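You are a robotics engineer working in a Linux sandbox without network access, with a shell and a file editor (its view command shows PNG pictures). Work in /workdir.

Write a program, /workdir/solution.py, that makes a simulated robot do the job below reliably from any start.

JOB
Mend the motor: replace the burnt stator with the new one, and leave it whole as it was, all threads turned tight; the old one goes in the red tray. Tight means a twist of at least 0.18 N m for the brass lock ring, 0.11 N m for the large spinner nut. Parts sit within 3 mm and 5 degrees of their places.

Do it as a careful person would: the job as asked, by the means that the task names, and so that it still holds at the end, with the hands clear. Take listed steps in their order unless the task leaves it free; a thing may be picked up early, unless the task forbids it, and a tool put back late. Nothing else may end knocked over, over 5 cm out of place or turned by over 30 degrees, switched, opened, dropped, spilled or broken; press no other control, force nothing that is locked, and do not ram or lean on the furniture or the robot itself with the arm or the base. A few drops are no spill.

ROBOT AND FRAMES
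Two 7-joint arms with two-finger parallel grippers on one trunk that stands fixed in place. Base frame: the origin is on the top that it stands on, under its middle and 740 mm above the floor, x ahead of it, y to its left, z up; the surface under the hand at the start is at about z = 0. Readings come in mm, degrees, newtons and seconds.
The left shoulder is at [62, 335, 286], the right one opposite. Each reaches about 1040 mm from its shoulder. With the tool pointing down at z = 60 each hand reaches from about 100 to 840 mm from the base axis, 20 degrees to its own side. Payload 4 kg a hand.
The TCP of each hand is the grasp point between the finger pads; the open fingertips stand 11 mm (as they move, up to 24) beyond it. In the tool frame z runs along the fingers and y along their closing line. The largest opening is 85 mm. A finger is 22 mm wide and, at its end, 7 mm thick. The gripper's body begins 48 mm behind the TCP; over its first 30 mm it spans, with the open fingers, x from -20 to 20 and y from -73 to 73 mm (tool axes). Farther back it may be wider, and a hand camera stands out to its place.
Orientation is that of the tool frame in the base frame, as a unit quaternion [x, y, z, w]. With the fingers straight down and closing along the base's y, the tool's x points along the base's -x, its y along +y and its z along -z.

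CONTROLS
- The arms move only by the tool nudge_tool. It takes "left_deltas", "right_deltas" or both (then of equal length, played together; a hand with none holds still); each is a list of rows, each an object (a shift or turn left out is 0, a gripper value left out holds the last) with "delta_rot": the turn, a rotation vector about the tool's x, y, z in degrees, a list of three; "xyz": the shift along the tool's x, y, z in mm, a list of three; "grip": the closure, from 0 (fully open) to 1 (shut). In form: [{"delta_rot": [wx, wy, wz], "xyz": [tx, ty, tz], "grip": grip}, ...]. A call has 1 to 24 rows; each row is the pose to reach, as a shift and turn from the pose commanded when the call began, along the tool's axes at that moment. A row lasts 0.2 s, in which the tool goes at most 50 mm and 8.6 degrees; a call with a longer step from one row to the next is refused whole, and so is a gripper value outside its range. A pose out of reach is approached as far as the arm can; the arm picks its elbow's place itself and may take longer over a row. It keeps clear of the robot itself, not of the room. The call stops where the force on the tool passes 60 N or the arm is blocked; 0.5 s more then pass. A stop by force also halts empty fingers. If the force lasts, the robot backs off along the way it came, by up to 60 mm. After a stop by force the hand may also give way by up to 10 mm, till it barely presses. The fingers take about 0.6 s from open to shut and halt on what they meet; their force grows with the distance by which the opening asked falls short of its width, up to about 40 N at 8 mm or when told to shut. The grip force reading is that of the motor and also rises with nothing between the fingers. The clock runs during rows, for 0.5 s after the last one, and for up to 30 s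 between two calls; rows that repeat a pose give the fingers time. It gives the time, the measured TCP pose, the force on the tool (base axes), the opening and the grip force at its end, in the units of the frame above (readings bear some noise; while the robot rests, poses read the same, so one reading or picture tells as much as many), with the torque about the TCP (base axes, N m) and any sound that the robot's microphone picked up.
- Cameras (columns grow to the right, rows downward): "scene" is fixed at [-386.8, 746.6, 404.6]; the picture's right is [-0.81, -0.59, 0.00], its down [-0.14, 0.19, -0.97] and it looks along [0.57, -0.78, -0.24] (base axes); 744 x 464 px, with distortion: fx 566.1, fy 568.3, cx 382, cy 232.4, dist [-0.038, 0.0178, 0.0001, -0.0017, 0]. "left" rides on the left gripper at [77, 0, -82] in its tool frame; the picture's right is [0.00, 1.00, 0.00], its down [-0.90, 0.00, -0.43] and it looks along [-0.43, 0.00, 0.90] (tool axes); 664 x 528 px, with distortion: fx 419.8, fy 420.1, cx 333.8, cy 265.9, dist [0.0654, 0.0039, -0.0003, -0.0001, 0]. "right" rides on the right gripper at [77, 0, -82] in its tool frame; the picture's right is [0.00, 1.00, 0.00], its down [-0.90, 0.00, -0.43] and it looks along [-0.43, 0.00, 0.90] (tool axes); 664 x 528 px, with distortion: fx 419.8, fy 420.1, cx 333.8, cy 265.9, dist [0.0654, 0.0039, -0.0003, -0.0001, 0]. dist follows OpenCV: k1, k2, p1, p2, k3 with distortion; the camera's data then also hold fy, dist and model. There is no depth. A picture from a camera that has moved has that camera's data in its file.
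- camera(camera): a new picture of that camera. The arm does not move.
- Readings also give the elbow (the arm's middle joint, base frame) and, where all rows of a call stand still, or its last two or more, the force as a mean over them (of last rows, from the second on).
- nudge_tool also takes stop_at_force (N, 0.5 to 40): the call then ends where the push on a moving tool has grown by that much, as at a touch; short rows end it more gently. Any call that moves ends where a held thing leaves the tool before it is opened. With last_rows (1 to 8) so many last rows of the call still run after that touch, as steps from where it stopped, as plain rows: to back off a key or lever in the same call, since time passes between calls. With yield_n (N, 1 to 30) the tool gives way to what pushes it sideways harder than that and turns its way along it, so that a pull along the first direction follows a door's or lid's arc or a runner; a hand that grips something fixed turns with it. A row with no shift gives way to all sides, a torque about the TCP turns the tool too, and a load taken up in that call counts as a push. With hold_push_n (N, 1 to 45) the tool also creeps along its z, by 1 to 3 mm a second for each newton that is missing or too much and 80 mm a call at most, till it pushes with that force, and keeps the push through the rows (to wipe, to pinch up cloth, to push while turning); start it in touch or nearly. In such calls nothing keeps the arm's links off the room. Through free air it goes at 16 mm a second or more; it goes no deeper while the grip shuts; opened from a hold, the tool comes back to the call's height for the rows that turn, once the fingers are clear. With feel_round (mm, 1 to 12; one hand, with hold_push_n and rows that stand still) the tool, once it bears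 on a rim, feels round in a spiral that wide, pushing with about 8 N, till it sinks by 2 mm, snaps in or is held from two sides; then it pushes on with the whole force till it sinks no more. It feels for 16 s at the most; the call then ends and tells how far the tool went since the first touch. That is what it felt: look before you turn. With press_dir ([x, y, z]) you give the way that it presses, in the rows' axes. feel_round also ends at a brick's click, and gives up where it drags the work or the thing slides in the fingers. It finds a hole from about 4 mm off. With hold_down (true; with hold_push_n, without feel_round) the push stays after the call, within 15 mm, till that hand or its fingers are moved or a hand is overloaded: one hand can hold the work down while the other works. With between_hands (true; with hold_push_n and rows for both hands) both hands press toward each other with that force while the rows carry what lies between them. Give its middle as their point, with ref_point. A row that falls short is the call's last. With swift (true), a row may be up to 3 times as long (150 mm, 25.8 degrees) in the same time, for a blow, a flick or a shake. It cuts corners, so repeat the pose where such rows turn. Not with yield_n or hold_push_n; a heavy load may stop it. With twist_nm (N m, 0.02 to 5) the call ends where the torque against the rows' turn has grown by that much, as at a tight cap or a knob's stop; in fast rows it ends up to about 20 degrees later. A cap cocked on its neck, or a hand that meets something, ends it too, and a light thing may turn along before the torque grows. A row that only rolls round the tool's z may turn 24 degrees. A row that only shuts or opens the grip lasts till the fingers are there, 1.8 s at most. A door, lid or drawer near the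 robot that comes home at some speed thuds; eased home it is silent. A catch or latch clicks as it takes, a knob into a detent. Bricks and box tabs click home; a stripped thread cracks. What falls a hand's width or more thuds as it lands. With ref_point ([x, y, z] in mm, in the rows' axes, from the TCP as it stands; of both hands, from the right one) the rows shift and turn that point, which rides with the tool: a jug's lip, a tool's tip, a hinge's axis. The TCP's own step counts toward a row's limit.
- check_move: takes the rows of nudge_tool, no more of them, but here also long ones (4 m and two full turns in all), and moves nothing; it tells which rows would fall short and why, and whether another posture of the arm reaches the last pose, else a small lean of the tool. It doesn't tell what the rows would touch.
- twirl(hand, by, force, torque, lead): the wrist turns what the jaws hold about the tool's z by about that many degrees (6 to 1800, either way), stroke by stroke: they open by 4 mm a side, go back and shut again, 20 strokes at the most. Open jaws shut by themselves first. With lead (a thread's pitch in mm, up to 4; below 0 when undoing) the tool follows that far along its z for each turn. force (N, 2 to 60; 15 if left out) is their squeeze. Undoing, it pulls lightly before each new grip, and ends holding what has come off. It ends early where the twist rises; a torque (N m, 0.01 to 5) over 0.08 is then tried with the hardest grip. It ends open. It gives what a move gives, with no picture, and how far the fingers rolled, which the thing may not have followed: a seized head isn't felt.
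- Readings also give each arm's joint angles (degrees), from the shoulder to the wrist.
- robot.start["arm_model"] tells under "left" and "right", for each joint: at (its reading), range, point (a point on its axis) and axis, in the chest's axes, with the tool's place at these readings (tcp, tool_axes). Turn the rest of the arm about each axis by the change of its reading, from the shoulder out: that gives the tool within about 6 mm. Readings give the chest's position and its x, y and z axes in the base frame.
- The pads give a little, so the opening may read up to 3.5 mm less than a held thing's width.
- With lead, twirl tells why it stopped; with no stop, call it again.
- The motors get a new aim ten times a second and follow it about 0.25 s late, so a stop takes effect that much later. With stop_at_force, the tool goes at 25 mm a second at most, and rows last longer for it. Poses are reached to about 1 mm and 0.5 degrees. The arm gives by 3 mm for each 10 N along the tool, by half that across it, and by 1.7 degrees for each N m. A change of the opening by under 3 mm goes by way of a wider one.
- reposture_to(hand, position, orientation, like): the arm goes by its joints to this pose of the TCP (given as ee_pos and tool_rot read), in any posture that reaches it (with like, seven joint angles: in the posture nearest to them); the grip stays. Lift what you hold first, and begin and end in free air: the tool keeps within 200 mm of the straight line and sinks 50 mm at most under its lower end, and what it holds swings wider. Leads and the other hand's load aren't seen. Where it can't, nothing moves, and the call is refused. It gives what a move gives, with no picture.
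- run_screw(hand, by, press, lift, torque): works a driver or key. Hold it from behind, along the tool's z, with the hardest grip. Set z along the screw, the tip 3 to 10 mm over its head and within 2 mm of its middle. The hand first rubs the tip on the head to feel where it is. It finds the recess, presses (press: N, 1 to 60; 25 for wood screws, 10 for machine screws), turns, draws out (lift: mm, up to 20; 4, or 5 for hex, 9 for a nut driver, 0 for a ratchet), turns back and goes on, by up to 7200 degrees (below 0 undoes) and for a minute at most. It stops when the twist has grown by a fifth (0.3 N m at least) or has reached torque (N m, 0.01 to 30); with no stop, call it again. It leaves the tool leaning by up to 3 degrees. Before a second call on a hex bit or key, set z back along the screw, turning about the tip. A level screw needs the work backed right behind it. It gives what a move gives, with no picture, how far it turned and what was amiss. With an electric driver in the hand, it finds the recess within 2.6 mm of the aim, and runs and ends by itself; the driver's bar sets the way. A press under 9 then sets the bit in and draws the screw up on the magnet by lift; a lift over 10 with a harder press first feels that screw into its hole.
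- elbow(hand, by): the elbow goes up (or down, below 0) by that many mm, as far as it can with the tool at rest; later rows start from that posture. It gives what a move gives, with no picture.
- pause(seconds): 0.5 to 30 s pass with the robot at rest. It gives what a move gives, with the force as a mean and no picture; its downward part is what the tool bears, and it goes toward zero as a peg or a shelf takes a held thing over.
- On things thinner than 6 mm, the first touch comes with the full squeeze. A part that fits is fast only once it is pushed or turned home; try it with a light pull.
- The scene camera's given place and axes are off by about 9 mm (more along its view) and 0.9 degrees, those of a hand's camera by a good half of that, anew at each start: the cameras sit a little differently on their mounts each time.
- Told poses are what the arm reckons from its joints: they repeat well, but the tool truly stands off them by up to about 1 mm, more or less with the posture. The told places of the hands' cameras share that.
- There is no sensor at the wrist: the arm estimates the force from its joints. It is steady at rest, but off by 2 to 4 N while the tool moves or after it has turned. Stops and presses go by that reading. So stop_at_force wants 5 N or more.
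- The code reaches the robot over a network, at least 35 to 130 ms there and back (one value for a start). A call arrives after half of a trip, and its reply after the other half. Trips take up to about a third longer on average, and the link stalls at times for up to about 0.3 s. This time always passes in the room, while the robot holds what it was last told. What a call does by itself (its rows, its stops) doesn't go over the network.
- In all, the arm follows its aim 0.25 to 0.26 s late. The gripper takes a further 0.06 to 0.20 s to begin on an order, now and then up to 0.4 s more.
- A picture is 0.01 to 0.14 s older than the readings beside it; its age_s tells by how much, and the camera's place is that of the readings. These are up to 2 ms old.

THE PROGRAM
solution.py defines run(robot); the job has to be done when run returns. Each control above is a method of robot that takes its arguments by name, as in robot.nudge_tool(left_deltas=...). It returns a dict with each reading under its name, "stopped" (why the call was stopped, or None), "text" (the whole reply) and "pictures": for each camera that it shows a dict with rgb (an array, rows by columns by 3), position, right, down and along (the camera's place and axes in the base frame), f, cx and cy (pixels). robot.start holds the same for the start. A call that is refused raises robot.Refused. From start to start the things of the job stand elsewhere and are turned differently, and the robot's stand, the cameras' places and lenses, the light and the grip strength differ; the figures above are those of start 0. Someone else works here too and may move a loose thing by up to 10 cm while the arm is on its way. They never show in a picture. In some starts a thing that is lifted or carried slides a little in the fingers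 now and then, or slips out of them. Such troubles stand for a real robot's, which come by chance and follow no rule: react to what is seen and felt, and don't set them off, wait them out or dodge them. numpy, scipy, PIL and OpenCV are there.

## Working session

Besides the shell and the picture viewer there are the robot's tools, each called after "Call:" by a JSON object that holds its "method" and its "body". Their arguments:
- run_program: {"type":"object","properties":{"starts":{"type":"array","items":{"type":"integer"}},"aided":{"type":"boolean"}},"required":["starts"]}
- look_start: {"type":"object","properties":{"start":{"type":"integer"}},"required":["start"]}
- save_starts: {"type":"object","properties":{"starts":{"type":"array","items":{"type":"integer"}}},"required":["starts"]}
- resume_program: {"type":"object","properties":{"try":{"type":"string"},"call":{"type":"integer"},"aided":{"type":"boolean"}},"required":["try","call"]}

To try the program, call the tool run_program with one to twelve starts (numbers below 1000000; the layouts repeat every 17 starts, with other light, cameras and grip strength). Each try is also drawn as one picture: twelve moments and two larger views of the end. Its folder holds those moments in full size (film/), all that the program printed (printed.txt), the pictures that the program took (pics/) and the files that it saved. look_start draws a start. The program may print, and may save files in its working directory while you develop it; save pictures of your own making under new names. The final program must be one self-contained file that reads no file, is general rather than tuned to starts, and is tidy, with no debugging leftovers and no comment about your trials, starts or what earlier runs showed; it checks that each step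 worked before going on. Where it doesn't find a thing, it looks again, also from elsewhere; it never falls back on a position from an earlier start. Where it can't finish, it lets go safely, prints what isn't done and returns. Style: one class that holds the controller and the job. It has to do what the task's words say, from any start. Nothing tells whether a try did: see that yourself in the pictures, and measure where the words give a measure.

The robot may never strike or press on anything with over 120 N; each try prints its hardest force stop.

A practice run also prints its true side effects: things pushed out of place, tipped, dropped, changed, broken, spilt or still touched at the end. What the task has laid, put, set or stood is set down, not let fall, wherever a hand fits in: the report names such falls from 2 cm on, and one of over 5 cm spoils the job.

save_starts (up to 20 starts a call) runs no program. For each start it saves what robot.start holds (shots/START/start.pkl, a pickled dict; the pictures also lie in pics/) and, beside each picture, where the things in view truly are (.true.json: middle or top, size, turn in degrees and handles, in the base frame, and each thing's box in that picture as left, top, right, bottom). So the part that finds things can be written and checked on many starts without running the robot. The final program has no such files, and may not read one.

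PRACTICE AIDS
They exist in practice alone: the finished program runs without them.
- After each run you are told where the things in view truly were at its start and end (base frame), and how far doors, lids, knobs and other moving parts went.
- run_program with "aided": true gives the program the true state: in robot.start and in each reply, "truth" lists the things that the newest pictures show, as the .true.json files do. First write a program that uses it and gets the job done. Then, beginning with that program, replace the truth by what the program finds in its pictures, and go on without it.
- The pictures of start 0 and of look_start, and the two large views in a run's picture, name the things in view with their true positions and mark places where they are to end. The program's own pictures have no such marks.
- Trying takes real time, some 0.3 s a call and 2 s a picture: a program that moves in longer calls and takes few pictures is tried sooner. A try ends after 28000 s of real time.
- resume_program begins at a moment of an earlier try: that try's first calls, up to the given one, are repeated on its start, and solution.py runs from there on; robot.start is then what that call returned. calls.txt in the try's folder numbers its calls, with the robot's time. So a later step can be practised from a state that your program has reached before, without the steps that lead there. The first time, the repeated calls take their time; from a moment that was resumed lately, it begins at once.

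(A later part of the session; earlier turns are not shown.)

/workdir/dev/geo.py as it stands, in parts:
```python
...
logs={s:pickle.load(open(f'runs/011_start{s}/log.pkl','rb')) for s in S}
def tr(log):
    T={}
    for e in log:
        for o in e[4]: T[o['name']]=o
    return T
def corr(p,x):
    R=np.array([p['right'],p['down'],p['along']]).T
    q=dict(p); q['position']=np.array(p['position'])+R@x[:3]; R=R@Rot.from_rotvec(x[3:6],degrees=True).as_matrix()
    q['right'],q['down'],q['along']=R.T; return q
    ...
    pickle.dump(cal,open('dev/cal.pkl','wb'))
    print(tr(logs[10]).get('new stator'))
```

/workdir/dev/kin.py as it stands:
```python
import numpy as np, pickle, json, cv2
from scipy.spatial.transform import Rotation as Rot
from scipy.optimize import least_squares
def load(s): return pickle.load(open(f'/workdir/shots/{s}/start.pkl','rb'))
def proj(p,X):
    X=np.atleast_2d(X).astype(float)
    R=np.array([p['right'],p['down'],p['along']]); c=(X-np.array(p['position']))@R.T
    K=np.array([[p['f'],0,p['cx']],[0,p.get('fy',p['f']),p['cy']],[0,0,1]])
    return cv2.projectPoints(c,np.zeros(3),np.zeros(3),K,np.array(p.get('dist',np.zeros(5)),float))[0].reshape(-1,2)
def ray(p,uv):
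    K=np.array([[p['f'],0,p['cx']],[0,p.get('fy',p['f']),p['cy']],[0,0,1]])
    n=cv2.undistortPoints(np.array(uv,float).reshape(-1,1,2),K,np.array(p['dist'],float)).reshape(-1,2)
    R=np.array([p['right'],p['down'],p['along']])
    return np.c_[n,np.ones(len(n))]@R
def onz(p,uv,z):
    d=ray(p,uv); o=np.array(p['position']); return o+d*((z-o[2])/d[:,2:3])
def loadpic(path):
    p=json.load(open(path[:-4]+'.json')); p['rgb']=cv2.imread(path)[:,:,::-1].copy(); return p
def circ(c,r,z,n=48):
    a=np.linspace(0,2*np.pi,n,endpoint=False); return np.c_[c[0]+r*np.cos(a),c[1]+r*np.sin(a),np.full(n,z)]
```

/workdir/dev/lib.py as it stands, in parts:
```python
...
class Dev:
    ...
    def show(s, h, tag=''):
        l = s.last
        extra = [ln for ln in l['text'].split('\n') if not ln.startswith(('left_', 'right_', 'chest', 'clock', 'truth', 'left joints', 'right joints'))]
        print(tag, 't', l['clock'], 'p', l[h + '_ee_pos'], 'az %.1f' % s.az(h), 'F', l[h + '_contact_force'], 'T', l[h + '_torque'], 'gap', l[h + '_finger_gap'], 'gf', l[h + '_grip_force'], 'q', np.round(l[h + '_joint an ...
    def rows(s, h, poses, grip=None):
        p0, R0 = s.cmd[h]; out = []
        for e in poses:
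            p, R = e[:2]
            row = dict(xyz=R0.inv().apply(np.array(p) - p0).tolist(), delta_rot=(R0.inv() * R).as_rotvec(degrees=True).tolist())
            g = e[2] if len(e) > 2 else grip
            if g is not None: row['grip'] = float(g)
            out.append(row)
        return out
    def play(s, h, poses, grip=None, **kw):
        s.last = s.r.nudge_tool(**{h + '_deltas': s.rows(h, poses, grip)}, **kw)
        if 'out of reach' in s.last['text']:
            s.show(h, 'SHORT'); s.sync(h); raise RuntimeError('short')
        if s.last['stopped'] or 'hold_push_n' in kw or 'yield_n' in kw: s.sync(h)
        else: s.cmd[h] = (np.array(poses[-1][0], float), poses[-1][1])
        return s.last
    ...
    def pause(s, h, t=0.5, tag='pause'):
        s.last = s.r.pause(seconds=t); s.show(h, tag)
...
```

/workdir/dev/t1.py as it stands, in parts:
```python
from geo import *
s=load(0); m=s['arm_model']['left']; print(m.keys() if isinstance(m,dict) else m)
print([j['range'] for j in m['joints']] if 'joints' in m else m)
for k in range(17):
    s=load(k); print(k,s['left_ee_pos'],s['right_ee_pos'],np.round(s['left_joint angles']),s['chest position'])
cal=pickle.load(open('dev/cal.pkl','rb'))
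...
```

View /workdir/pics/a.png

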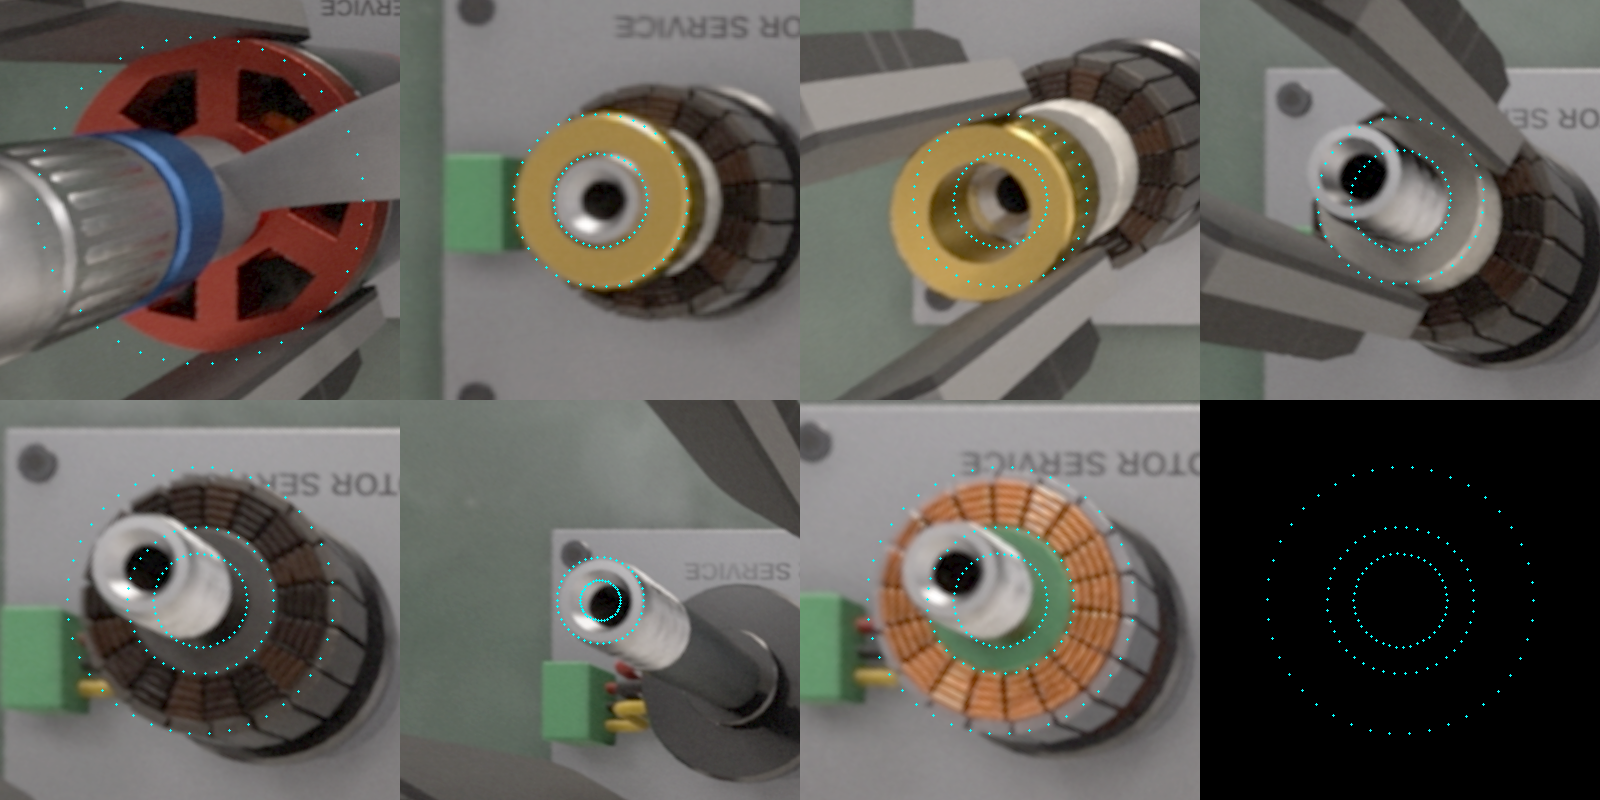

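View /workdir/pics/b.png

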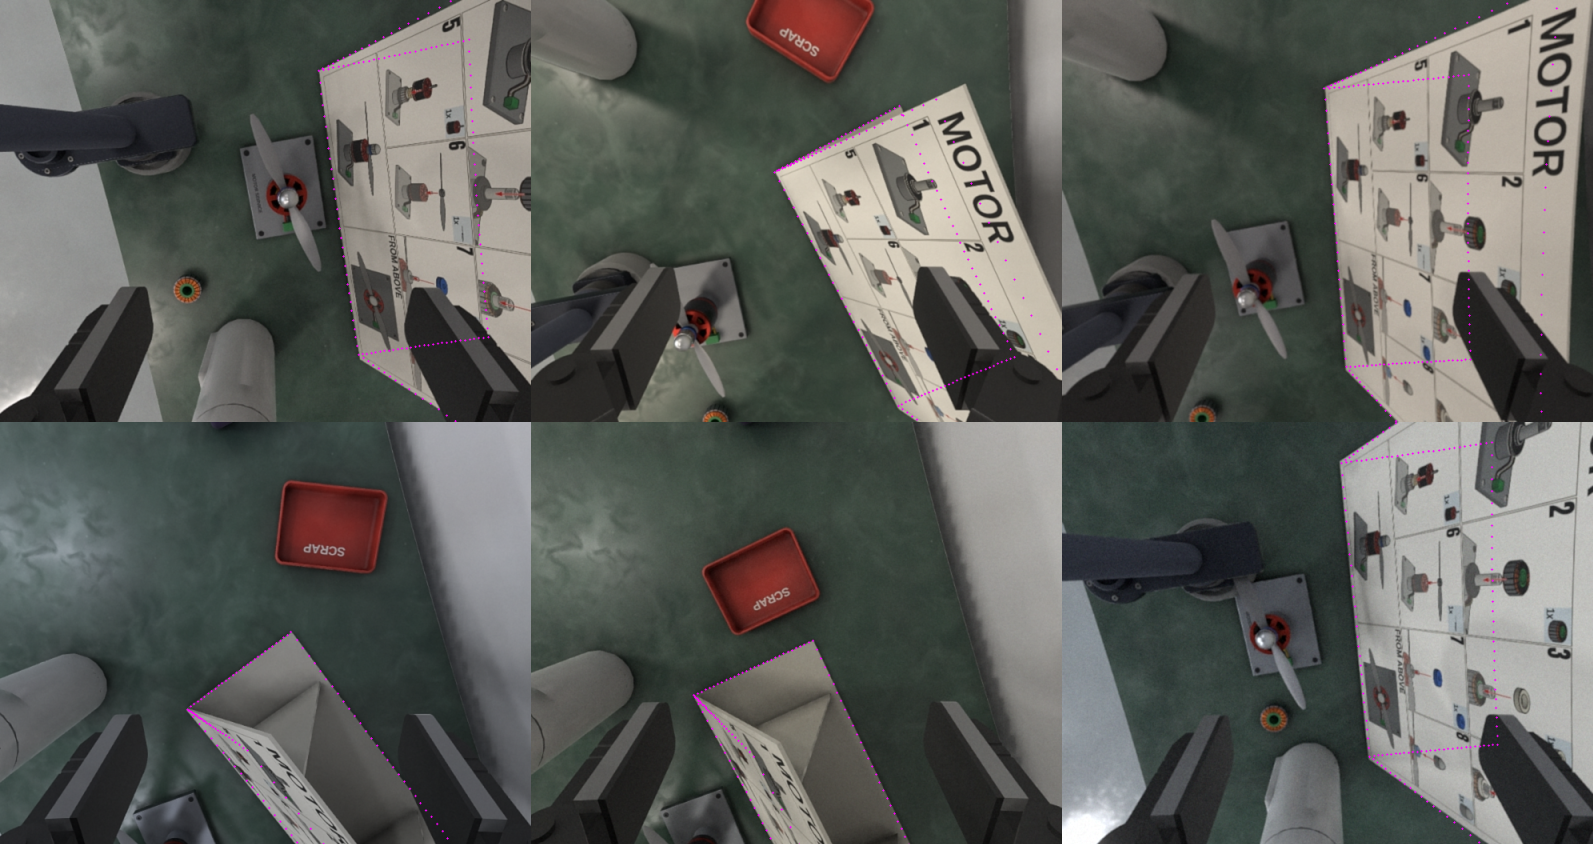

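```bash
cd /workdir && cat > dev/t3.py <<'E'
from geo import *
A=np.radians(25.4)
for s in S:
    log=logs[s]; M=np.array(tr(log)['rotor bell']['centre'])
    off=np.array([e[1]['position']-e[2]-Rot.from_quat(e[3]).apply([77,0,-82]) for e in log])
    mr=[(Rot.from_quat(e[3]).inv()*Rot.from_matrix(np.array([e[1]['right'],e[1]['down'],e[1]['along']]).T)) for e in log]
    print(s,off.mean(0).round(2),off.std(0).round(2),np.mean([r.as_matrix()[:,2] for r in mr],0).round(4),np.mean([r.as_matrix()[:,0] for r in mr],0).round(4))
print(log[0][1]['position'],log[0][1]['right'],log[0][2],log[0][3],log[0][1].keys())
for k in range(0,17,2):
    st=load(k)
    print(k,[(np.array(st['pictures'][h]['position'])-st[h+'_ee_pos']-Rot.from_quat(st[h+'_tool_rot']).apply([77,0,-82])).round(1) for h in('left','right')])
# leaflet top edge
cal=pickle.load(open('dev/cal.pkl','rb'))
from scipy.ndimage import map_coordinates
for s,k in ((6,1),(7,1),(9,1),(11,1),(13,1),(15,1),(16,1)):
    L=tr(logs[s])['leaflet']; p=corr(logs[s][k][1],cal[s]); a=np.radians(L['yaw']+90); n=np.array([np.cos(a),np.sin(a),0]); t=np.array([-n[1],n[0],0]); c=np.array(L['centre'])*[1,1,0]
    G=p['rgb'].mean(2); us=np.arange(30,100.)
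    pr=[map_coordinates(G,proj(p,[c+n*u+t*v+[0,0,265] for v in range(-200,200,5)]).T[::-1],order=1).mean() for u in us]
    print(s,us[np.argsort(np.diff(pr))[:3]])
E
python3 dev/t3.py
```

```text
1 [-0.85 -1.12 -0.04] [0.11 0.25 0.11] [-0.4303 -0.      0.9027] [2.e-04 1.e+00 1.e-04]
2 [ 0.07 -1.04 -0.19] [0.1  0.16 0.13] [-4.297e-01 -8.000e-04  9.030e-01] [-1.2e-03  1.0e+00  3.0e-04]
6 [-0.31 -1.09 -0.14] [0.16 0.21 0.17] [-4.305e-01 -4.000e-04  9.026e-01] [-6.e-04  1.e+00  2.e-04]
7 [-1.22  0.02 -0.2 ] [0.11 0.32 0.19] [-0.4298  0.      0.9029] [-4.e-04  1.e+00 -2.e-04]
9 [ 0.1   1.01 -0.29] [0.15 0.21 0.27] [-4.304e-01 -1.000e-04  9.026e-01] [2.e-04 1.e+00 2.e-04]
10 [ 0.92  0.87 -0.12] [0.14 0.22 0.14] [-4.291e-01 -6.000e-04  9.033e-01] [0.e+00 1.e+00 7.e-04]
11 [ 0.17  1.1  -0.28] [0.21 0.3  0.19] [-4.301e-01 -8.000e-04  9.028e-01] [2.e-04 1.e+00 1.e-03]
12 [ 1.06  0.41 -0.11] [0.25 0.16 0.09] [-4.305e-01 -5.000e-04  9.026e-01] [-6.e-04  1.e+00  2.e-04]
13 [-1.11  0.33 -0.17] [0.15 0.25 0.08] [-0.4302  0.      0.9027] [1.9e-03 1.0e+00 9.0e-04]
14 [-0.63 -0.66 -0.26] [0.07 0.24 0.23] [-0.4317  0.0011  0.902 ] [-7.0e-04  1.0e+00 -1.6e-03]
15 [-0.88 -0.17 -0.18] [0.24 0.26 0.15] [-4.307e-01  2.000e-04  9.025e-01] [5.e-04 1.e+00 0.e+00]
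16 [ 1.27 -0.45  0.07] [0.16 0.13 0.14] [-4.304e-01 -2.000e-04  9.027e-01] [3.e-04 1.e+00 4.e-04]
[379.1 380.5 479.4] [ 0.9395 -0.3425  0.0036] [359.9 330.6 380.3] [ 0.81204751  0.56903329  0.10700626 -0.07300427] dict_keys(['position', 'right', 'down', 'along', 'f', 'cx', 'cy', 'fy', 'dist', 'model', 'age_s', 'rgb'])
0 [array([-0.6, -0.3, -0.2]), array([ 0.3,  0. , -0.6])]
2 [array([ 0.1, -1.1,  0. ]), array([-0.1,  0.3, -0.5])]
4 [array([ 0.3,  1.5, -0.1]), array([ 0.6, -0.1, -0.7])]
6 [array([-0.3, -1.1,  0.1]), array([-0. , -0. , -0.9])]
8 [array([-1.4,  1.6, -0.7]), array([ 0.8, -0.1, -1.1])]
10 [array([ 0.8,  1. , -0.3]), array([ 0.1, -0.3, -0.7])]
12 [array([1.4, 0.3, 0.1]), array([ 0. , -0.2, -0.7])]
14 [array([-0.5, -0.9, -0.2]), array([ 0. ,  0. , -0.5])]
16 [array([ 1.4, -0.8, -0.2]), array([-0. , -0.1, -0.5])]
6 [56. 54. 55.]
7 [56. 55. 57.]
9 [57. 56. 86.]
11 [56. 57. 55.]
13 [51. 53. 54.]
15 [45. 31. 57.]
16 [57. 56. 54.]
```

```bash
cd /workdir && cat > dev/main.py <<'E'
"""Mend the motor: swap the burnt stator for the new one and build the motor up again.

The left hand does the work. The rotor (bell, propeller, washer and spinner nut) comes off
as one piece; then follow the lock ring, the spacer collar and the stator.

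Lengths are mm and angles degrees, in the base frame. A pose is (x, y, z, heading, tilt): the
TCP, the direction in which the hand camera stands out, and the lean of the fingers toward it.
"""
from itertools import product
from types import SimpleNamespace as Record

import cv2
import numpy as np
from scipy import ndimage
from scipy.optimize import least_squares
from scipy.spatial.transform import Rotation

UP = np.array([0.0, 0.0, 1.0])
RAISE = np.array([0.0, 0.0, 1.0, 0.0, 0.0])
ROLL = np.array([0.0, 0.0, 0.0, 1.0, 0.0])

FULL_GAP = 85.0
CAMERA_MOUNT = np.array([77.0, 0.0, -82.0])
WRIST_BEHIND_TCP = 309.0

SCREWS = np.array([[42.0, 57.0, 10.5], [42.0, -57.0, 10.5], [-42.0, -57.0, 10.5], [-42.0, 57.0, 10.5]])
PLATE_TOP = 8.0
POST_TOP = 73.0
THREAD_PITCH = 1.0
THREAD_TURNS = 3
RING_TIGHT = 0.18
BLADE_LENGTH = 100.0
BLADE_LEVEL = 49.0
TRAY_HALF = (65.0, 50.0)
TRAY_FLOOR = 4.0
TRAY_RIM = 28.0
LEAFLET_HALF_WIDTH = 210.0
LEAFLET_DEPTH = 193.0
LEAFLET_TOP = np.array([153.0, 0.0, 265.0])

MAP_CORNER = np.array([-250.0, -550.0])
MAP_CELL = 2.0
MAP_SHAPE = (525, 625)
MARGINS = np.array([2, 4, 6, 10, 14, 20, 28, 36])
LOOK_HEIGHT = 75.0
SURVEY = [(350, 380, 380, -80, 15), (290, 110, 380, -90, 15), (160, -100, 380, -90, 15)]
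SECOND_SURVEY = [(300, -200, 380, 0, 15), (140, -100, 380, 60, 15), (300, 60, 380, 0, 15), (380, 330, 380, 60, 15)]


class MotorMender:
    """The controller and the job."""

    def __init__(self, robot):
        self.robot = robot
        self.reply = robot.start
        chest = np.array(robot.start['chest position'])
        self.shoulders = {hand: chest + model['point'][0] * (1 - UP)
                          for hand, model in robot.start['arm_model'].items() if hand in ('left', 'right')}
        self.hand = 'left'
        self.at = None
        self.gap = FULL_GAP
        self.held = None
        self.mount_error = np.zeros(6)
        self.white = np.ones(3)
        self.random = np.random.default_rng(0)
        self.cells = np.dstack([*(np.indices(MAP_SHAPE) * MAP_CELL + MAP_CORNER[:, None, None]), np.zeros(MAP_SHAPE)])
        self.bare = np.zeros(MAP_SHAPE, bool)
        self.motor = self.leaflet = self.tray = None
        self.rotor = self.part('rotor', 24.5, 82, seat=37, grip=24, face=38, edges=(23.5,), tint='red', band=(19, 23))
        self.ring = self.part('lock ring', 13, 9, seat=63, grip=1, face=9, edges=(7.2, 13), tint='brass', band=(8, 12))
        self.collar = self.part('collar', 12.5, 6, seat=57, grip=1, face=6, edges=(7.5, 12.5), tint='pale', band=(8, 12))
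        self.burnt = self.part('burnt stator', 20, 18, seat=39, grip=2, face=18, edges=(7, 10.5, 19), tint='dark', band=(11, 18))
        self.fresh = self.part('new stator', 20, 18, seat=39, grip=2, face=18, edges=(7, 10.5, 17.7), tint='copper', band=(11, 17))
        self.parts = [self.rotor, self.ring, self.collar, self.burnt, self.fresh]

    @staticmethod
    def part(name, radius, height, **looks):
        """A round part. Heights count from its foot: grip for the fingertips, face for the face
        that is seen, with its round edges and its coloured band. seat is the foot's level on the post."""
        return Record(name=name, radius=radius, height=height, foot=None, mounted=False, yaw=0.0, **looks)

    # ---------------------------------------------------------------- geometry

    @staticmethod
    def frame(pose):
        """The tool's orientation at one pose or at many."""
        pose = np.asarray(pose, float)
        return Rotation.from_euler('ZY', pose[..., 3:5] + [-180, 180], degrees=True)

    @staticmethod
    def turned(points, yaw):
        """Points turned about the vertical."""
        x, y, z = np.moveaxis(np.asarray(points, float), -1, 0)
        c, s = np.cos(np.radians(yaw)), np.sin(np.radians(yaw))
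        return np.stack(np.broadcast_arrays(c * x - s * y, s * x + c * y, z), -1)

    @staticmethod
    def wrapped(angle, period=360):
        return (angle + period / 2) % period - period / 2

    @staticmethod
    def span(vectors):
        """Horizontal length."""
        return np.hypot(vectors[..., 0], vectors[..., 1])

    @staticmethod
    def fingertip(gap):
        """How far the fingertips stand beyond the TCP at this opening."""
        return np.sqrt(57.15 ** 2 - (gap / 2 - 5.6) ** 2) - 32.9

    def bearing(self, point):
        """The direction of a point from the working arm's shoulder."""
        away = np.asarray(point)[..., :3] - self.shoulders[self.hand]
        return np.degrees(np.arctan2(away[..., 1], away[..., 0]))

    def local(self, thing, points):
        return self.turned(points - thing.centre, -thing.yaw)

    def over(self, thing, points, half):
        """Whether points lie over a rectangle round a thing's centre."""
        return (np.abs(self.local(thing, points)[..., :2]) < half).all(-1)

    def grounded(self, point):
        """The place under a point where a loose part would rest."""
        level = 0.0
        if self.over(self.motor, point, (50, 65)):
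            level = PLATE_TOP
        elif self.tray and self.over(self.tray, point, TRAY_HALF):
            level = TRAY_FLOOR
        return np.array([point[0], point[1], level])

    # ---------------------------------------------------------------- arm control

    def reading(self, name):
        return np.array(self.reply[f'{self.hand}_{name}'], float)

    def measured(self):
        """The pose that the arm reports, with its heading counted from the arm's own direction."""
        position = self.reading('ee_pos')
        axes = Rotation.from_quat(self.reading('tool_rot')).as_matrix()
        heading = np.degrees(np.arctan2(axes[0, 1], -axes[1, 1]))
        near = self.bearing(position) if self.at is None else self.at[3]
        return np.r_[position, near + self.wrapped(heading - near), np.degrees(np.arctan2(axes[2, 0], -axes[2, 2]))]

    def sync(self):
        """Take the measured pose as the one that the next rows count from."""
        self.at = self.measured()
        self.axes = Rotation.from_quat(self.reading('tool_rot'))

    def nudge(self, poses, **options):
        """Play one row for each pose; tell whether all were reached."""
        back = self.axes.inv()
        rows = [{'xyz': back.apply(pose[:3] - self.at[:3]).tolist(),
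                 'delta_rot': (back * self.frame(pose)).as_rotvec(degrees=True).tolist(),
                 'grip': float(1 - self.gap / FULL_GAP)} for pose in poses]
        self.reply = self.robot.nudge_tool(**{f'{self.hand}_deltas': rows}, **options)
        if self.reply['stopped'] or 'out of reach' in self.reply['text']:
            self.at = poses[len(poses) // 2]
            self.sync()
            return False
        self.at, self.axes = np.array(poses[-1]), self.frame(poses[-1])
        return True

    def move(self, path, step=25.0, swing=7.0, **options):
        """Go to a pose, or through several, in rows of at most step mm and swing degrees."""
        path = np.vstack([self.at, path])
        legs = np.diff(path, axis=0)
        rows = np.maximum(np.linalg.norm(legs[:, :3], axis=1) / step, np.linalg.norm(legs[:, 3:], axis=1) / swing)
        rows = np.r_[0, np.cumsum(rows + 1e-6)]
        marks = np.r_[np.linspace(0, rows[-1], int(rows[-1]) + 2)[1:], rows[-1]]
        poses = np.stack([np.interp(marks, rows, column) for column in path.T], 1)
        return all(self.nudge(chunk, **options) for chunk in np.array_split(poses, (len(poses) + 23) // 24))

    def settle(self, pose):
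        """Take out what is left of the error at a pose in free air."""
        for _ in range(3):
            lean = (Rotation.from_quat(self.reading('tool_rot')).inv() * self.frame(pose)).magnitude()
            if np.linalg.norm(self.reading('ee_pos') - pose[:3]) < 0.4 and np.degrees(lean) < 0.5:
                break
            self.sync()
            self.move(pose)

    def set_gap(self, gap):
        if gap != self.gap:
            self.gap = gap
            self.nudge([self.at])

    def feel(self, level, force):
        """Go straight up or down toward a level until something really resists; tell whether it was reached."""
        goal = np.r_[self.at[:2], level, self.at[3:]]
        while True:
            before = self.at[2]
            if self.move(goal, step=2.5, stop_at_force=force):
                return True
            if abs(self.at[2] - level) > abs(before - level) - 1:
                return False

    def reposture(self, hand, pose):
        """Draw a hand up and back, then bring its arm to a pose with the elbow upright."""
        self.hand, self.at, self.gap = hand, None, FULL_GAP
        self.sync()
        self.move(self.at + RAISE * max(0, pose[2] - self.at[2]))
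        self.move(np.r_[min(self.at[0], 380), self.at[1:]])
        turn = self.bearing(pose)
        self.reply = self.robot.reposture_to(
            hand=hand, position=[float(value) for value in pose[:3]], orientation=self.frame(pose).as_quat().tolist(),
            like=[float(-turn), 5.0, 0.0, 85.0, 0.0, 90.0, float(turn - pose[3])])
        self.at = None
        self.sync()
        if np.linalg.norm(self.at[:3] - pose[:3]) > 20:
            raise RuntimeError(f'the {hand} arm did not reach its starting posture')

    # ---------------------------------------------------------------- keeping clear

    def relief(self, skip=()):
        """Height maps of everything that the hand must not touch, widened by each of MARGINS."""
        cells, tall = self.cells, 2000.0
        x, y = cells[..., 0], cells[..., 1]
        shapes = [(self.span(cells) < 51, 76.0),
                  ((np.abs(y) < 20) & (x < 15), 110 + (15 - x) * 4)]
        if 'bracket' not in skip:
            shapes.append(((np.abs(y) < 25) & (x < 80), 113.0))
        for shoulder, back in product(self.shoulders.values(), (0, 16)):
            shapes.append((self.span(cells - shoulder + [back, 0, 0]) < 49, tall))
        if self.leaflet:
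            deep, wide, _ = np.moveaxis(self.local(self.leaflet, cells), -1, 0)
            shapes.append(((np.abs(wide) < LEAFLET_HALF_WIDTH + 3) & (deep > -2) & (deep < LEAFLET_DEPTH),
                           np.minimum(deep / LEAFLET_TOP[0], 1) * LEAFLET_TOP[2] + 8))
        if self.tray:
            walls = self.over(self.tray, cells, TRAY_HALF) & ~self.over(self.tray, cells, np.subtract(TRAY_HALF, 6))
            shapes.append((walls, TRAY_RIM + 2))
        if self.motor:
            shapes.append((self.over(self.motor, cells, (50, 65)), PLATE_TOP))
            if 'post' not in skip:
                away = self.span(cells - self.motor.centre)
                shapes += [(away < 25, 22.0), (away < 8, POST_TOP)]
        for part in self.parts:
            if part.foot is None or part is self.held or part.name in skip or (part.mounted and 'post' in skip):
                continue
            shapes.append((self.span(cells - part.foot) < part.radius, part.foot[2] + part.height))
            if part is self.rotor:
                blades = self.over(Record(centre=part.foot, yaw=part.yaw), cells, (BLADE_LENGTH + 2, 12))
                shapes.append((blades, part.foot[2] + BLADE_LEVEL + 6))
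        height = np.zeros(MAP_SHAPE, np.float32)
        for inside, top in shapes:
            np.maximum(height, top, out=height, where=inside, casting='unsafe')
        maps = []
        for more in np.diff(MARGINS, prepend=0):
            size = 2 * int(more / MAP_CELL) + 1
            height = cv2.dilate(height, cv2.getStructuringElement(cv2.MORPH_ELLIPSE, (size, size)))
            maps.append(height)
        return np.stack(maps)

    def hand_points(self, gap):
        """Points on the underside of the gripper and its camera, in the tool frame."""
        tip, half = self.fingertip(gap), gap / 2
        finger = [(11, half, tip), (11, half + 8, tip), (12, half + 15, tip - 18), (13, half + 23, tip - 32),
                  (20, half + 8, tip - 38), (14, half + 31, tip - 44), (16, max(half + 31, 64), -58)]
        points = [(x * wide, side * y, z) for (wide, y, z), x, side in product(finger, (-1, 0, 1), (-1, 1))]
        points += [(x, y, -62) for x, y in product(range(-30, 31, 15), range(-42, 43, 14))]
        points += [(x, y, -68) for x, y in product(range(48, 105, 14), range(-24, 25, 12))]
        points += [(x, y, -145) for x, y in product((30, 55, 80), (-47, 47))]
        return np.vstack([points, *(self.turned([radius, 0, z], np.arange(0, 360, 20))
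                                    for radius, z in ((40, -84), (47, -135)))])

    def load_points(self):
        """Points on the underside of the held part, in the tool frame."""
        part = self.held
        points = [np.zeros((1, 3)), self.turned([part.radius, 0, 0], np.arange(0, 360, 30)),
                  self.turned([part.radius / 2, 0, 0], np.arange(0, 360, 60))]
        if part is self.rotor:
            blades = list(product(np.linspace(-BLADE_LENGTH, BLADE_LENGTH, 21), (-8, 8), [BLADE_LEVEL - 5]))
            points.append(self.turned(blades, part.yaw))
        return self.frame(self.grasp).inv().apply(np.vstack(points) + part.foot + UP - self.grasp[:3])

    def body(self, gap=None):
        """The hand as it is, or opened to a gap, with what it holds."""
        if self.held is None:
            return self.hand_points(gap or self.gap)
        return np.vstack([self.hand_points(gap or 2 * self.held.radius), self.load_points()])

    def lowest(self, poses, body, maps, levels):
        """For each pose, the lowest TCP height at which the body clears the map of the given level."""
        points = body.astype(np.float32) @ self.frame(poses).as_matrix().astype(np.float32).transpose(0, 2, 1)
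        i, j = (np.clip((points[..., k] + (poses[:, k, None] - MAP_CORNER[k])) / MAP_CELL + 0.5,
                        0, MAP_SHAPE[k] - 1).astype(int) for k in (0, 1))
        return (maps[np.reshape(levels, (-1, 1)), i, j] - points[..., 2]).max(1)

    def reachable(self, poses):
        """Whether the elbow and the wrist's roll stay within their ranges at these poses."""
        wrist = poses[:, :3] - self.frame(poses).apply(UP) * WRIST_BEHIND_TCP
        arm = wrist - self.shoulders[self.hand]
        stretch = np.linalg.norm(arm, axis=1)
        return (stretch > 258) & (stretch < 710) & (self.span(arm) > 170) & (np.abs(poses[:, 3] - self.bearing(wrist)) < 155)

    def slack(self, poses, body, skip=()):
        """The widest of MARGINS that the body keeps at each pose; 0 where it touches or can't get there."""
        maps = self.relief(skip)
        slack = np.zeros(len(poses))
        free = np.flatnonzero(self.reachable(poses))
        for level, margin in enumerate(MARGINS):
            if len(free):
                free = free[self.lowest(poses[free], body, maps, level) <= poses[free, 2]]
                slack[free] = margin
        return slack

    def best_pose(self, poses, body, purpose, skip=(), enough=14, cost=0.0):
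        """Of these poses, a roomy and upright one that is near the present heading."""
        slack = self.slack(poses, body, skip)
        if not slack.any():
            raise RuntimeError(f'there is no room to {purpose}')
        cost = (cost + 0.3 * np.abs(poses[:, 4]) + 0.004 * np.abs(poses[:, 3] - self.at[3])
                + 0.005 * np.abs(poses[:, 3] - self.bearing(poses)) - np.minimum(slack, enough))
        return poses[np.argmin(np.where(slack > 0, cost, np.inf))]

    def route(self, goal):
        """A short, low and free path from here to a pose."""
        maps, body, start = self.relief(), self.body(), self.at

        def paths(bends, count):
            along = np.linspace(0, 1, count)[:, None]
            poses = start + (goal - start) * along + np.sin(np.pi * along * [1, 2]) @ bends
            lengths = np.linalg.norm(np.diff(poses, axis=1)[..., [0, 1, 3, 4]], axis=2)
            gone = np.pad(np.cumsum(lengths, 1), ((0, 0), (1, 0)))
            margin = np.minimum(2 + 0.25 * np.minimum(gone, gone[:, -1:] - gone), 14)
            levels = np.searchsorted(MARGINS, margin, 'right') - 1
            floor = self.lowest(poses.reshape(-1, 5), body, maps, levels).reshape(margin.shape) + 0.7 * margin
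            floor = np.maximum(floor, min(start[2], goal[2]) if self.held else poses[..., 2])
            floor[:, [0, -1]] = np.maximum(floor[:, [0, -1]], [start[2], goal[2]])
            floor = np.minimum(np.maximum.accumulate(floor, 1), np.maximum.accumulate(floor[:, ::-1], 1)[:, ::-1])
            poses[..., 2] = (floor[:, None] - 1.5 * np.abs(gone[:, None] - gone[..., None])).max(2)
            beyond = ~self.reachable(poses.reshape(-1, 5)).reshape(margin.shape)[:, 1:-1]
            cost = (lengths * (1 + poses[:, 1:, 2] / 150)).sum(1) + 3 * floor.max(1) + 1e4 * beyond.sum(1)
            return poses, cost

        best = np.zeros((2, 5))
        for spread in (1.0, 0.5, 0.2):
            bends = best + self.random.normal(size=(120, 2, 5)) * [[120, 120, 0, 50, 0], [50, 50, 0, 25, 0]] * spread
            bends[0] = best
            best = bends[np.argmin(paths(bends, 28)[1])]
        path = paths(best[None], 200)[0][0]
        if path[:, 2].max() > 480:
            raise RuntimeError('there is no free way for the hand')
        return np.vstack([path, goal])

    def travel(self, goal):
        """Bring the hand to a pose in free air; tell whether it got there with its load."""
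        goal = np.array(goal, float)
        for _ in range(3):
            straight = np.linalg.norm((goal - self.at) * (1 - RAISE)) < 4
            arrived = self.move(goal if straight else self.route(goal), step=18 if self.held else 28)
            if self.held and not self.holding():
                return False
            if arrived:
                return True
            self.move(self.at + 30 * RAISE)
        raise RuntimeError('the arm was stopped on its way')

    # ---------------------------------------------------------------- seeing

    def look(self):
        """A picture from the working hand, tied to the pose that the arm reports."""
        picture = self.robot.camera(camera=self.hand)['pictures'][self.hand]
        tool = Rotation.from_quat(self.reading('tool_rot'))
        return Record(picture=picture, tool=tool, gap=float(self.reading('finger_gap')),
                      position=self.reading('ee_pos') + tool.apply(CAMERA_MOUNT),
                      axes=np.array([picture['right'], picture['down'], picture['along']]).T)

    def project(self, view, points):
        """The pixels of points, and whether they are in the picture and clear of the fingers."""
        lens = view.picture
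        rays = points - (view.position + view.axes @ self.mount_error[:3])
        seen = rays @ (view.axes @ Rotation.from_rotvec(self.mount_error[3:], degrees=True).as_matrix())
        x, y = (seen[..., k] / np.maximum(seen[..., 2], 1) for k in (0, 1))
        k1, k2, p1, p2, k3 = lens.get('dist', np.zeros(5))
        r2 = np.minimum(x * x + y * y, 2)
        bulge = 1 + r2 * (k1 + r2 * (k2 + r2 * k3))
        u = lens['cx'] + lens['f'] * (x * bulge + 2 * p1 * x * y + p2 * (r2 + 2 * x * x))
        v = lens['cy'] + lens.get('fy', lens['f']) * (y * bulge + p1 * (r2 + 2 * y * y) + 2 * p2 * x * y)
        rows, columns = lens['rgb'].shape[:2]
        back, side, ahead = np.moveaxis(rays @ view.tool.as_matrix() * [-1, 1, 1], -1, 0)
        hidden = (ahead * 62 < back * (84 + self.fingertip(view.gap))) & (np.abs(side) * 80 > back * view.gap / 2)
        return np.stack([u, v], -1), (r2 < 2) & (u > 0) & (u < columns - 1) & (v > 0) & (v < rows - 1) & ~hidden

    def colours(self, view, points):
        """The balanced colours that a picture shows at a grid of points, and which of them it shows."""
        pixels, seen = self.project(view, points)
        image = (view.picture['rgb'] / self.white).astype(np.float32)
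        pixels = np.clip(pixels, -1, 4000).astype(np.float32)
        return cv2.remap(image, pixels, None, cv2.INTER_LINEAR, borderMode=cv2.BORDER_REPLICATE), seen

    @staticmethod
    def patch(centre, half, cell):
        """A level square grid of points."""
        steps = np.arange(-round(half / cell), round(half / cell) + 1) * cell
        return centre + np.dstack([*np.meshgrid(steps, steps, indexing='ij'), np.zeros((len(steps),) * 2)])

    @staticmethod
    def peak(score, points):
        """The place and the value of a score's highest point."""
        i, j = np.unravel_index(np.argmax(score), score.shape)
        near = np.s_[max(i - 2, 0):i + 3, max(j - 2, 0):j + 3]
        weights = np.maximum(score[near] - np.median(score[near]), 0) + 1e-9
        return np.tensordot(weights, points[near], 2) / weights.sum(), float(score[i, j])

    @staticmethod
    def tinted(image, tint, cell=MAP_CELL):
        """Where an image has one of the colours of the job's things."""
        hue, saturation, value = cv2.split(cv2.cvtColor(cv2.GaussianBlur(image, (0, 0), 0.8), cv2.COLOR_RGB2HSV))
        if tint in ('pale', 'dark'):
            size = 2 * int((20 if tint == 'pale' else 36) / cell) + 1
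            around = cv2.medianBlur(np.clip(value, 0, 255).astype(np.uint8), min(size, 255))
            return (value > 1.12 * around) & (saturation < 0.3) if tint == 'pale' else value < np.maximum(0.7 * around, 42)
        low, high = {'red': (-25, 13), 'copper': (13, 34), 'brass': (33, 62)}[tint]
        return ((hue - low) % 360 < high - low) & (saturation > 0.42) & (value > 35)

    def spot(self, view, part, foot, reach):
        """Where a picture shows a part's foot within reach of a place, or None."""
        cell = 0.3 if reach < 30 else 1.0
        points = self.patch(foot + UP * part.face, reach + part.radius + 18, cell)
        image, seen = self.colours(view, points)
        offsets = self.patch(np.zeros(3), part.radius + 14, cell)
        radius, angle = self.span(offsets), np.arctan2(offsets[..., 1], offsets[..., 0])

        def mean(field, weights, factor=1.0):
            return cv2.filter2D(field.astype(np.float32), -1, (weights * factor / weights.sum()).astype(np.float32))

        smooth = cv2.GaussianBlur(np.log(image + 12), (0, 0), max(0.4 / cell, 0.7))
        dx, dy = np.gradient(smooth, cell, axis=(0, 1))
        power = (dx * dx + dy * dy).sum(2) + 1e-9
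        weight = 1 / (power + 0.12 * np.sqrt(power))
        rims = sum(np.exp(-0.5 * ((radius - edge) / (0.7 * cell)) ** 2) / edge for edge in part.edges)
        roundness = (mean((dx * dx - dy * dy).sum(2) * weight, rims, np.cos(2 * angle))
                     + mean((2 * dx * dy).sum(2) * weight, rims, np.sin(2 * angle)))
        tint = self.tinted(image, part.tint, cell)
        band = (radius > part.band[0]) & (radius < part.band[1])
        colour = mean(tint, band) - mean(tint & seen, np.abs(radius - part.radius - 10) < 4)
        allowed = (self.span(points - foot) <= reach) & (mean(seen, band) > 0.7) & (colour > 0.3)
        place, score = self.peak(roundness * allowed, points)
        return place - UP * part.face if score > 0.15 else None

    def propeller_yaw(self, view):
        """The direction of the blades that is nearest to the one last known."""
        yaws = self.rotor.yaw + np.arange(-90.0, 90.0)
        along = np.r_[-90:-32:3, 33:91:3]
        shades, seen = [], True
        for side in (-13, -3, 3, 13):
            line = np.stack(np.broadcast_arrays(along, side, BLADE_LEVEL), 1)
            image, shown = self.colours(view, self.rotor.foot + self.turned(line, yaws[:, None]))
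            shades.append(np.log(image[..., [0, 2]].mean(2) + 12))
            seen = seen & shown
        ridge = np.clip(np.minimum(shades[1] - shades[0], shades[2] - shades[3]), 0, 0.3) * seen
        score = ndimage.gaussian_filter1d(ridge.sum(1), 2, mode='wrap')
        return yaws[np.argmax(score)] if score.max() > 0.5 else None

    def screw_map(self, view, centre, half, cell):
        """How much each point round a place looks like a screw head of the motor's plate."""
        points = self.patch(centre, half + 6, cell)
        image, seen = self.colours(view, points)
        template = np.clip((self.span(self.patch(np.zeros(3), 6, cell)) - 4) / 0.8 + 0.5, 0, 1).astype(np.float32)
        match = cv2.matchTemplate(image.mean(2), template, cv2.TM_CCOEFF_NORMED)
        return np.pad(match, len(template) // 2) * ndimage.minimum_filter(seen, len(template)), points

    def find_motor(self, views):
        """The red bell that has the plate's four screws round it."""
        best, found = 2.0, None
        for view in views:
            level = np.r_[view.position[:2], self.rotor.seat + self.rotor.face]
            points = self.patch(level, 360, MAP_CELL)
            image, seen = self.colours(view, points)
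            red = ndimage.gaussian_filter((self.tinted(image, 'red') & seen).astype(float), 8)
            for bell in points[(red == ndimage.maximum_filter(red, 25)) & (red > 0.08) & (red < 0.6)]:
                match, grid = self.screw_map(view, np.r_[bell[:2], SCREWS[0, 2]], 100, 1.0)
                match = ndimage.gaussian_filter(ndimage.maximum_filter(match, 5), 1)
                for yaw in range(-90, 90, 2):
                    shifts = np.round(self.turned(SCREWS, yaw)[:, :2]).astype(int)
                    votes = sum(np.roll(match, -shift, (0, 1)) ** 2 for shift in shifts)
                    centre, score = self.peak(votes * (self.span(grid - bell) < 25), grid)
                    if score > best:
                        best, found = score, Record(centre=centre * (1 - UP), yaw=yaw)
        return found

    def find_leaflet(self, views):
        """The middle of the leaflet's foot and the way it leans, from its bright outline."""
        across, slope = np.array([0.0, 1.0, 0.0]), LEAFLET_TOP / np.linalg.norm(LEAFLET_TOP)
        edges = [(across * wide, slope) for wide in np.linspace(-190, 190, 10)]
        edges += [(across * side * LEAFLET_HALF_WIDTH + slope * high, -across * side)
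                  for side, high in product((-1, 1), np.linspace(20, 200, 5))]
        edges += [(across * side * LEAFLET_HALF_WIDTH + [deep, 0, 0], -across * side)
                  for side, deep in product((-1, 1), np.linspace(30, 170, 3))]
        outline, inward = np.array(edges).transpose(1, 0, 2)
        best, score = np.array([330.0, 0.0, 0.0]), None
        for step, counts in ((16, (13, 25, 9)), (5, (4, 4, 4)), (1.5, (4, 4, 4))):
            axes = [np.arange(-count, count + 1) * step * scale for count, scale in zip(counts, (1, 1, 0.3))]
            guesses = best + np.array(list(product(*axes)))
            total = 0
            for view in views:
                (inner, seen_in), (outer, seen_out) = (
                    self.colours(view, guesses[:, None] * (1 - UP) + self.turned(outline + inward * shift, guesses[:, 2:]))
                    for shift in (0.8 * step + 1, -0.8 * step - 1))
                contrast = np.log((inner.min(2) + 12) / (outer.min(2) + 12))
                total = total + np.clip(contrast, -0.7, 0.7) * (seen_in & seen_out)
            score = np.sqrt(np.maximum(total[:, :10].sum(1), 0) * np.maximum(total[:, 10:].sum(1), 0))
            best = guesses[np.argmax(score)]
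        return Record(centre=best * (1 - UP), yaw=best[2]) if score.max() > 2.5 else None

    def find_tray(self, views):
        """The red rectangle of the tray's size."""
        best, found = 16.0, None
        for view in views:
            image, seen = self.colours(view, self.cells + UP * (TRAY_RIM - 2))
            red = (self.tinted(image, 'red') & seen).astype(np.uint8)
            for contour in cv2.findContours(red.T.copy(), cv2.RETR_EXTERNAL, cv2.CHAIN_APPROX_SIMPLE)[0]:
                middle, sides, yaw = cv2.minAreaRect(contour)
                misfit = np.abs(np.sort(sides)[::-1] * MAP_CELL - np.multiply(TRAY_HALF, 2)).max()
                if misfit < best:
                    best = misfit
                    found = Record(centre=np.r_[MAP_CORNER + np.multiply(middle, MAP_CELL), 0],
                                   yaw=yaw + 90 * (sides[1] > sides[0]))
        return found

    def find_loose(self, views, part):
        """A part that lies anywhere in these pictures."""
        for view in views:
            rough = self.spot(view, part, view.position * (1 - UP), 0.75 * view.position[2] + 40)
            foot = None if rough is None else self.spot(view, part, self.grounded(rough), 10)
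            if foot is not None:
                return foot
        return None

    def map_bench(self, views):
        """Mark where some picture shows the bare bench, which has the commonest colour."""
        for view in views:
            image, seen = self.colours(view, self.cells)
            shade = np.log(cv2.GaussianBlur(image, (0, 0), 1.5) + 5)
            chroma = shade - shade.mean(2, keepdims=True)
            middling = seen & (shade.mean(2) < np.log(100))
            bench = np.median(chroma[middling], axis=0)
            self.bare |= seen & (np.linalg.norm(chroma - bench, axis=2) < 0.65 * np.linalg.norm(bench))

    def calibrate(self, views):
        """Fit the camera's seat on the hand and the motor's place to the screws seen in these pictures."""
        sightings = []
        for view, screw in product(views, SCREWS):
            place, score = self.peak(*self.screw_map(view, self.motor.centre + self.turned(screw, self.motor.yaw), 18, 0.3))
            if score > 0.85:
                sightings.append((view, screw, self.project(view, place)[0]))

        def misfit(values):
            self.mount_error, self.motor = values[:6], Record(centre=np.r_[values[6:8], 0], yaw=values[8])
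            errors = [self.project(view, self.motor.centre + self.turned(screw, self.motor.yaw))[0] - pixel
                      for view, screw, pixel in sightings]
            return np.concatenate([values[:3] / 15, values[3:6] / 1.5, *errors])

        if len(sightings) < 3:
            raise RuntimeError("the screws of the motor's plate were not seen")
        values = np.r_[self.mount_error, self.motor.centre[:2], self.motor.yaw]
        for loss in ('soft_l1', 'cauchy'):
            values = least_squares(misfit, values, loss=loss).x
        return int((np.linalg.norm(misfit(values)[6:].reshape(-1, 2), axis=1) < 1).sum())

    def look_from(self, pose):
        self.travel(pose)
        return self.look()

    def look_down(self, point, height, heading=None):
        """Look at a place from about this far above it, from a side where the hand has room."""
        headings = self.bearing(point) + np.arange(-150, 151, 10)
        poses = np.array([np.r_[point + UP * (height + more) + self.turned([-back, 0, 0], turn), turn, 0]
                          for more, back, turn in product((0, 40, 90, 160, 240), (0, 50, 100), headings)])
        wanted = self.at[3] if heading is None else heading
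        cost = 0.1 * np.linalg.norm(poses[:, :3] - point - UP * height, axis=1) + 0.1 * np.abs(poses[:, 3] - wanted)
        return self.look_from(self.best_pose(poses, self.body(), 'look', cost=cost))

    def survey(self):
        """Find the things of the job, and measure the motor's axis and the camera's seat."""
        self.reposture('right', (150, -650, 400, -100, 0))
        self.reposture('left', (350, 280, 400, -80, 0))
        views = []
        for poses in (SURVEY, SECOND_SURVEY):
            views += [self.look_from(pose) for pose in poses]
            self.motor, self.leaflet, self.tray = self.find_motor(views), self.find_leaflet(views), self.find_tray(views)
            if self.motor and self.leaflet and self.tray:
                break
        if not (self.motor and self.tray):
            raise RuntimeError('the red tray was not found' if self.motor else 'the motor was not found')
        self.calibrate(views)
        self.note_mounted(self.rotor)
        close = []
        for turn, height in ((0, 240), (-70, 170), (10, 160), (100, 170)):
            close.append(self.look_down(self.motor.centre, height, self.bearing(self.motor.centre) + turn))
            agreeing = self.calibrate(views + close)
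        if agreeing < 10:
            raise RuntimeError("the motor's axis could not be measured")
        plate = self.motor.centre + self.turned([[(x, y, PLATE_TOP) for y in range(-44, 45, 4)] for x in (-46, 46)], self.motor.yaw)
        samples = [self.colours(view, plate) for view in close]
        self.white = np.median(np.vstack([image[seen] for image, seen in samples]), axis=0) / [100, 100, 105]
        self.leaflet = self.find_leaflet(views + close[:1])
        self.map_bench(views)
        for part in (self.burnt, self.collar, self.ring, self.rotor):
            self.note_mounted(part)
        self.rotor.yaw = self.first_yaw = next((yaw for yaw in map(self.propeller_yaw, close) if yaw is not None), None)
        if self.first_yaw is None:
            raise RuntimeError('the propeller was not seen')
        self.fresh.foot = self.find_loose(close[:1] + views[::-1], self.fresh)
        if self.fresh.foot is None:
            self.search(self.fresh, self.motor.centre)

    def note_mounted(self, part):
        part.foot, part.mounted = self.motor.centre + UP * part.seat, True

    def search(self, part, near):
        """Find a part that is not where it was, looking first round a place and then everywhere."""
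        part.foot, part.mounted = None, False
        self.move(self.at + RAISE * max(0, 150 - self.at[2]))
        near = near[:3] * (1 - UP)
        looks = [(self.look_down, near, height, self.bearing(near) + turn) for height, turn in ((220, 0), (220, 90), (300, -80))]
        looks += [(self.look_from, pose) for pose in SURVEY[::-1] + SECOND_SURVEY[::-1]]
        for look, *where in looks:
            view = look(*where)
            part.foot = self.find_loose([view], part)
            if part.foot is not None:
                return view
        raise RuntimeError(f'the {part.name} was not found')

    # ---------------------------------------------------------------- handling

    @staticmethod
    def opening(part):
        return 2 * part.radius + 14

    def grips(self, part):
        return abs(self.reading('finger_gap') - 2 * part.radius + 1) < 4

    def holding(self):
        """Whether the held part is still between the fingers."""
        if self.held and not self.grips(self.held):
            self.held.foot, self.held.mounted, self.held = None, False, None
        return self.held is not None

    def grasp_poses(self, part, headings, tilts=(0,)):
        """The poses that put the pads round a part."""
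        poses = np.array([(*part.foot, heading, tilt) for heading, tilt in product(headings, tilts)], float)
        poses[:, :3] -= self.frame(poses).apply(UP) * self.fingertip(2 * part.radius)
        poses[:, 2] += part.grip + 11 * np.abs(np.sin(np.radians(poses[:, 4])))
        return poses

    def carry_poses(self, feet, headings):
        """The poses that put the held part upright with its foot at one of these places."""
        poses = np.array([(*foot, heading, self.grasp[4]) for foot, heading in product(feet, headings)], float)
        poses[:, :3] += self.turned(self.grasp[:3] - self.held.foot, poses[:, 3] - self.grasp[3])
        return poses

    def headings(self, point, step=10):
        return self.bearing(point) + np.arange(-150, 151, step)

    def reach_down(self, part, pose):
        """Lower the open fingers round a part; tell whether they got there untouched."""
        above = pose + RAISE * (part.face - part.grip + 5)
        if not self.move(above, step=15):
            return False
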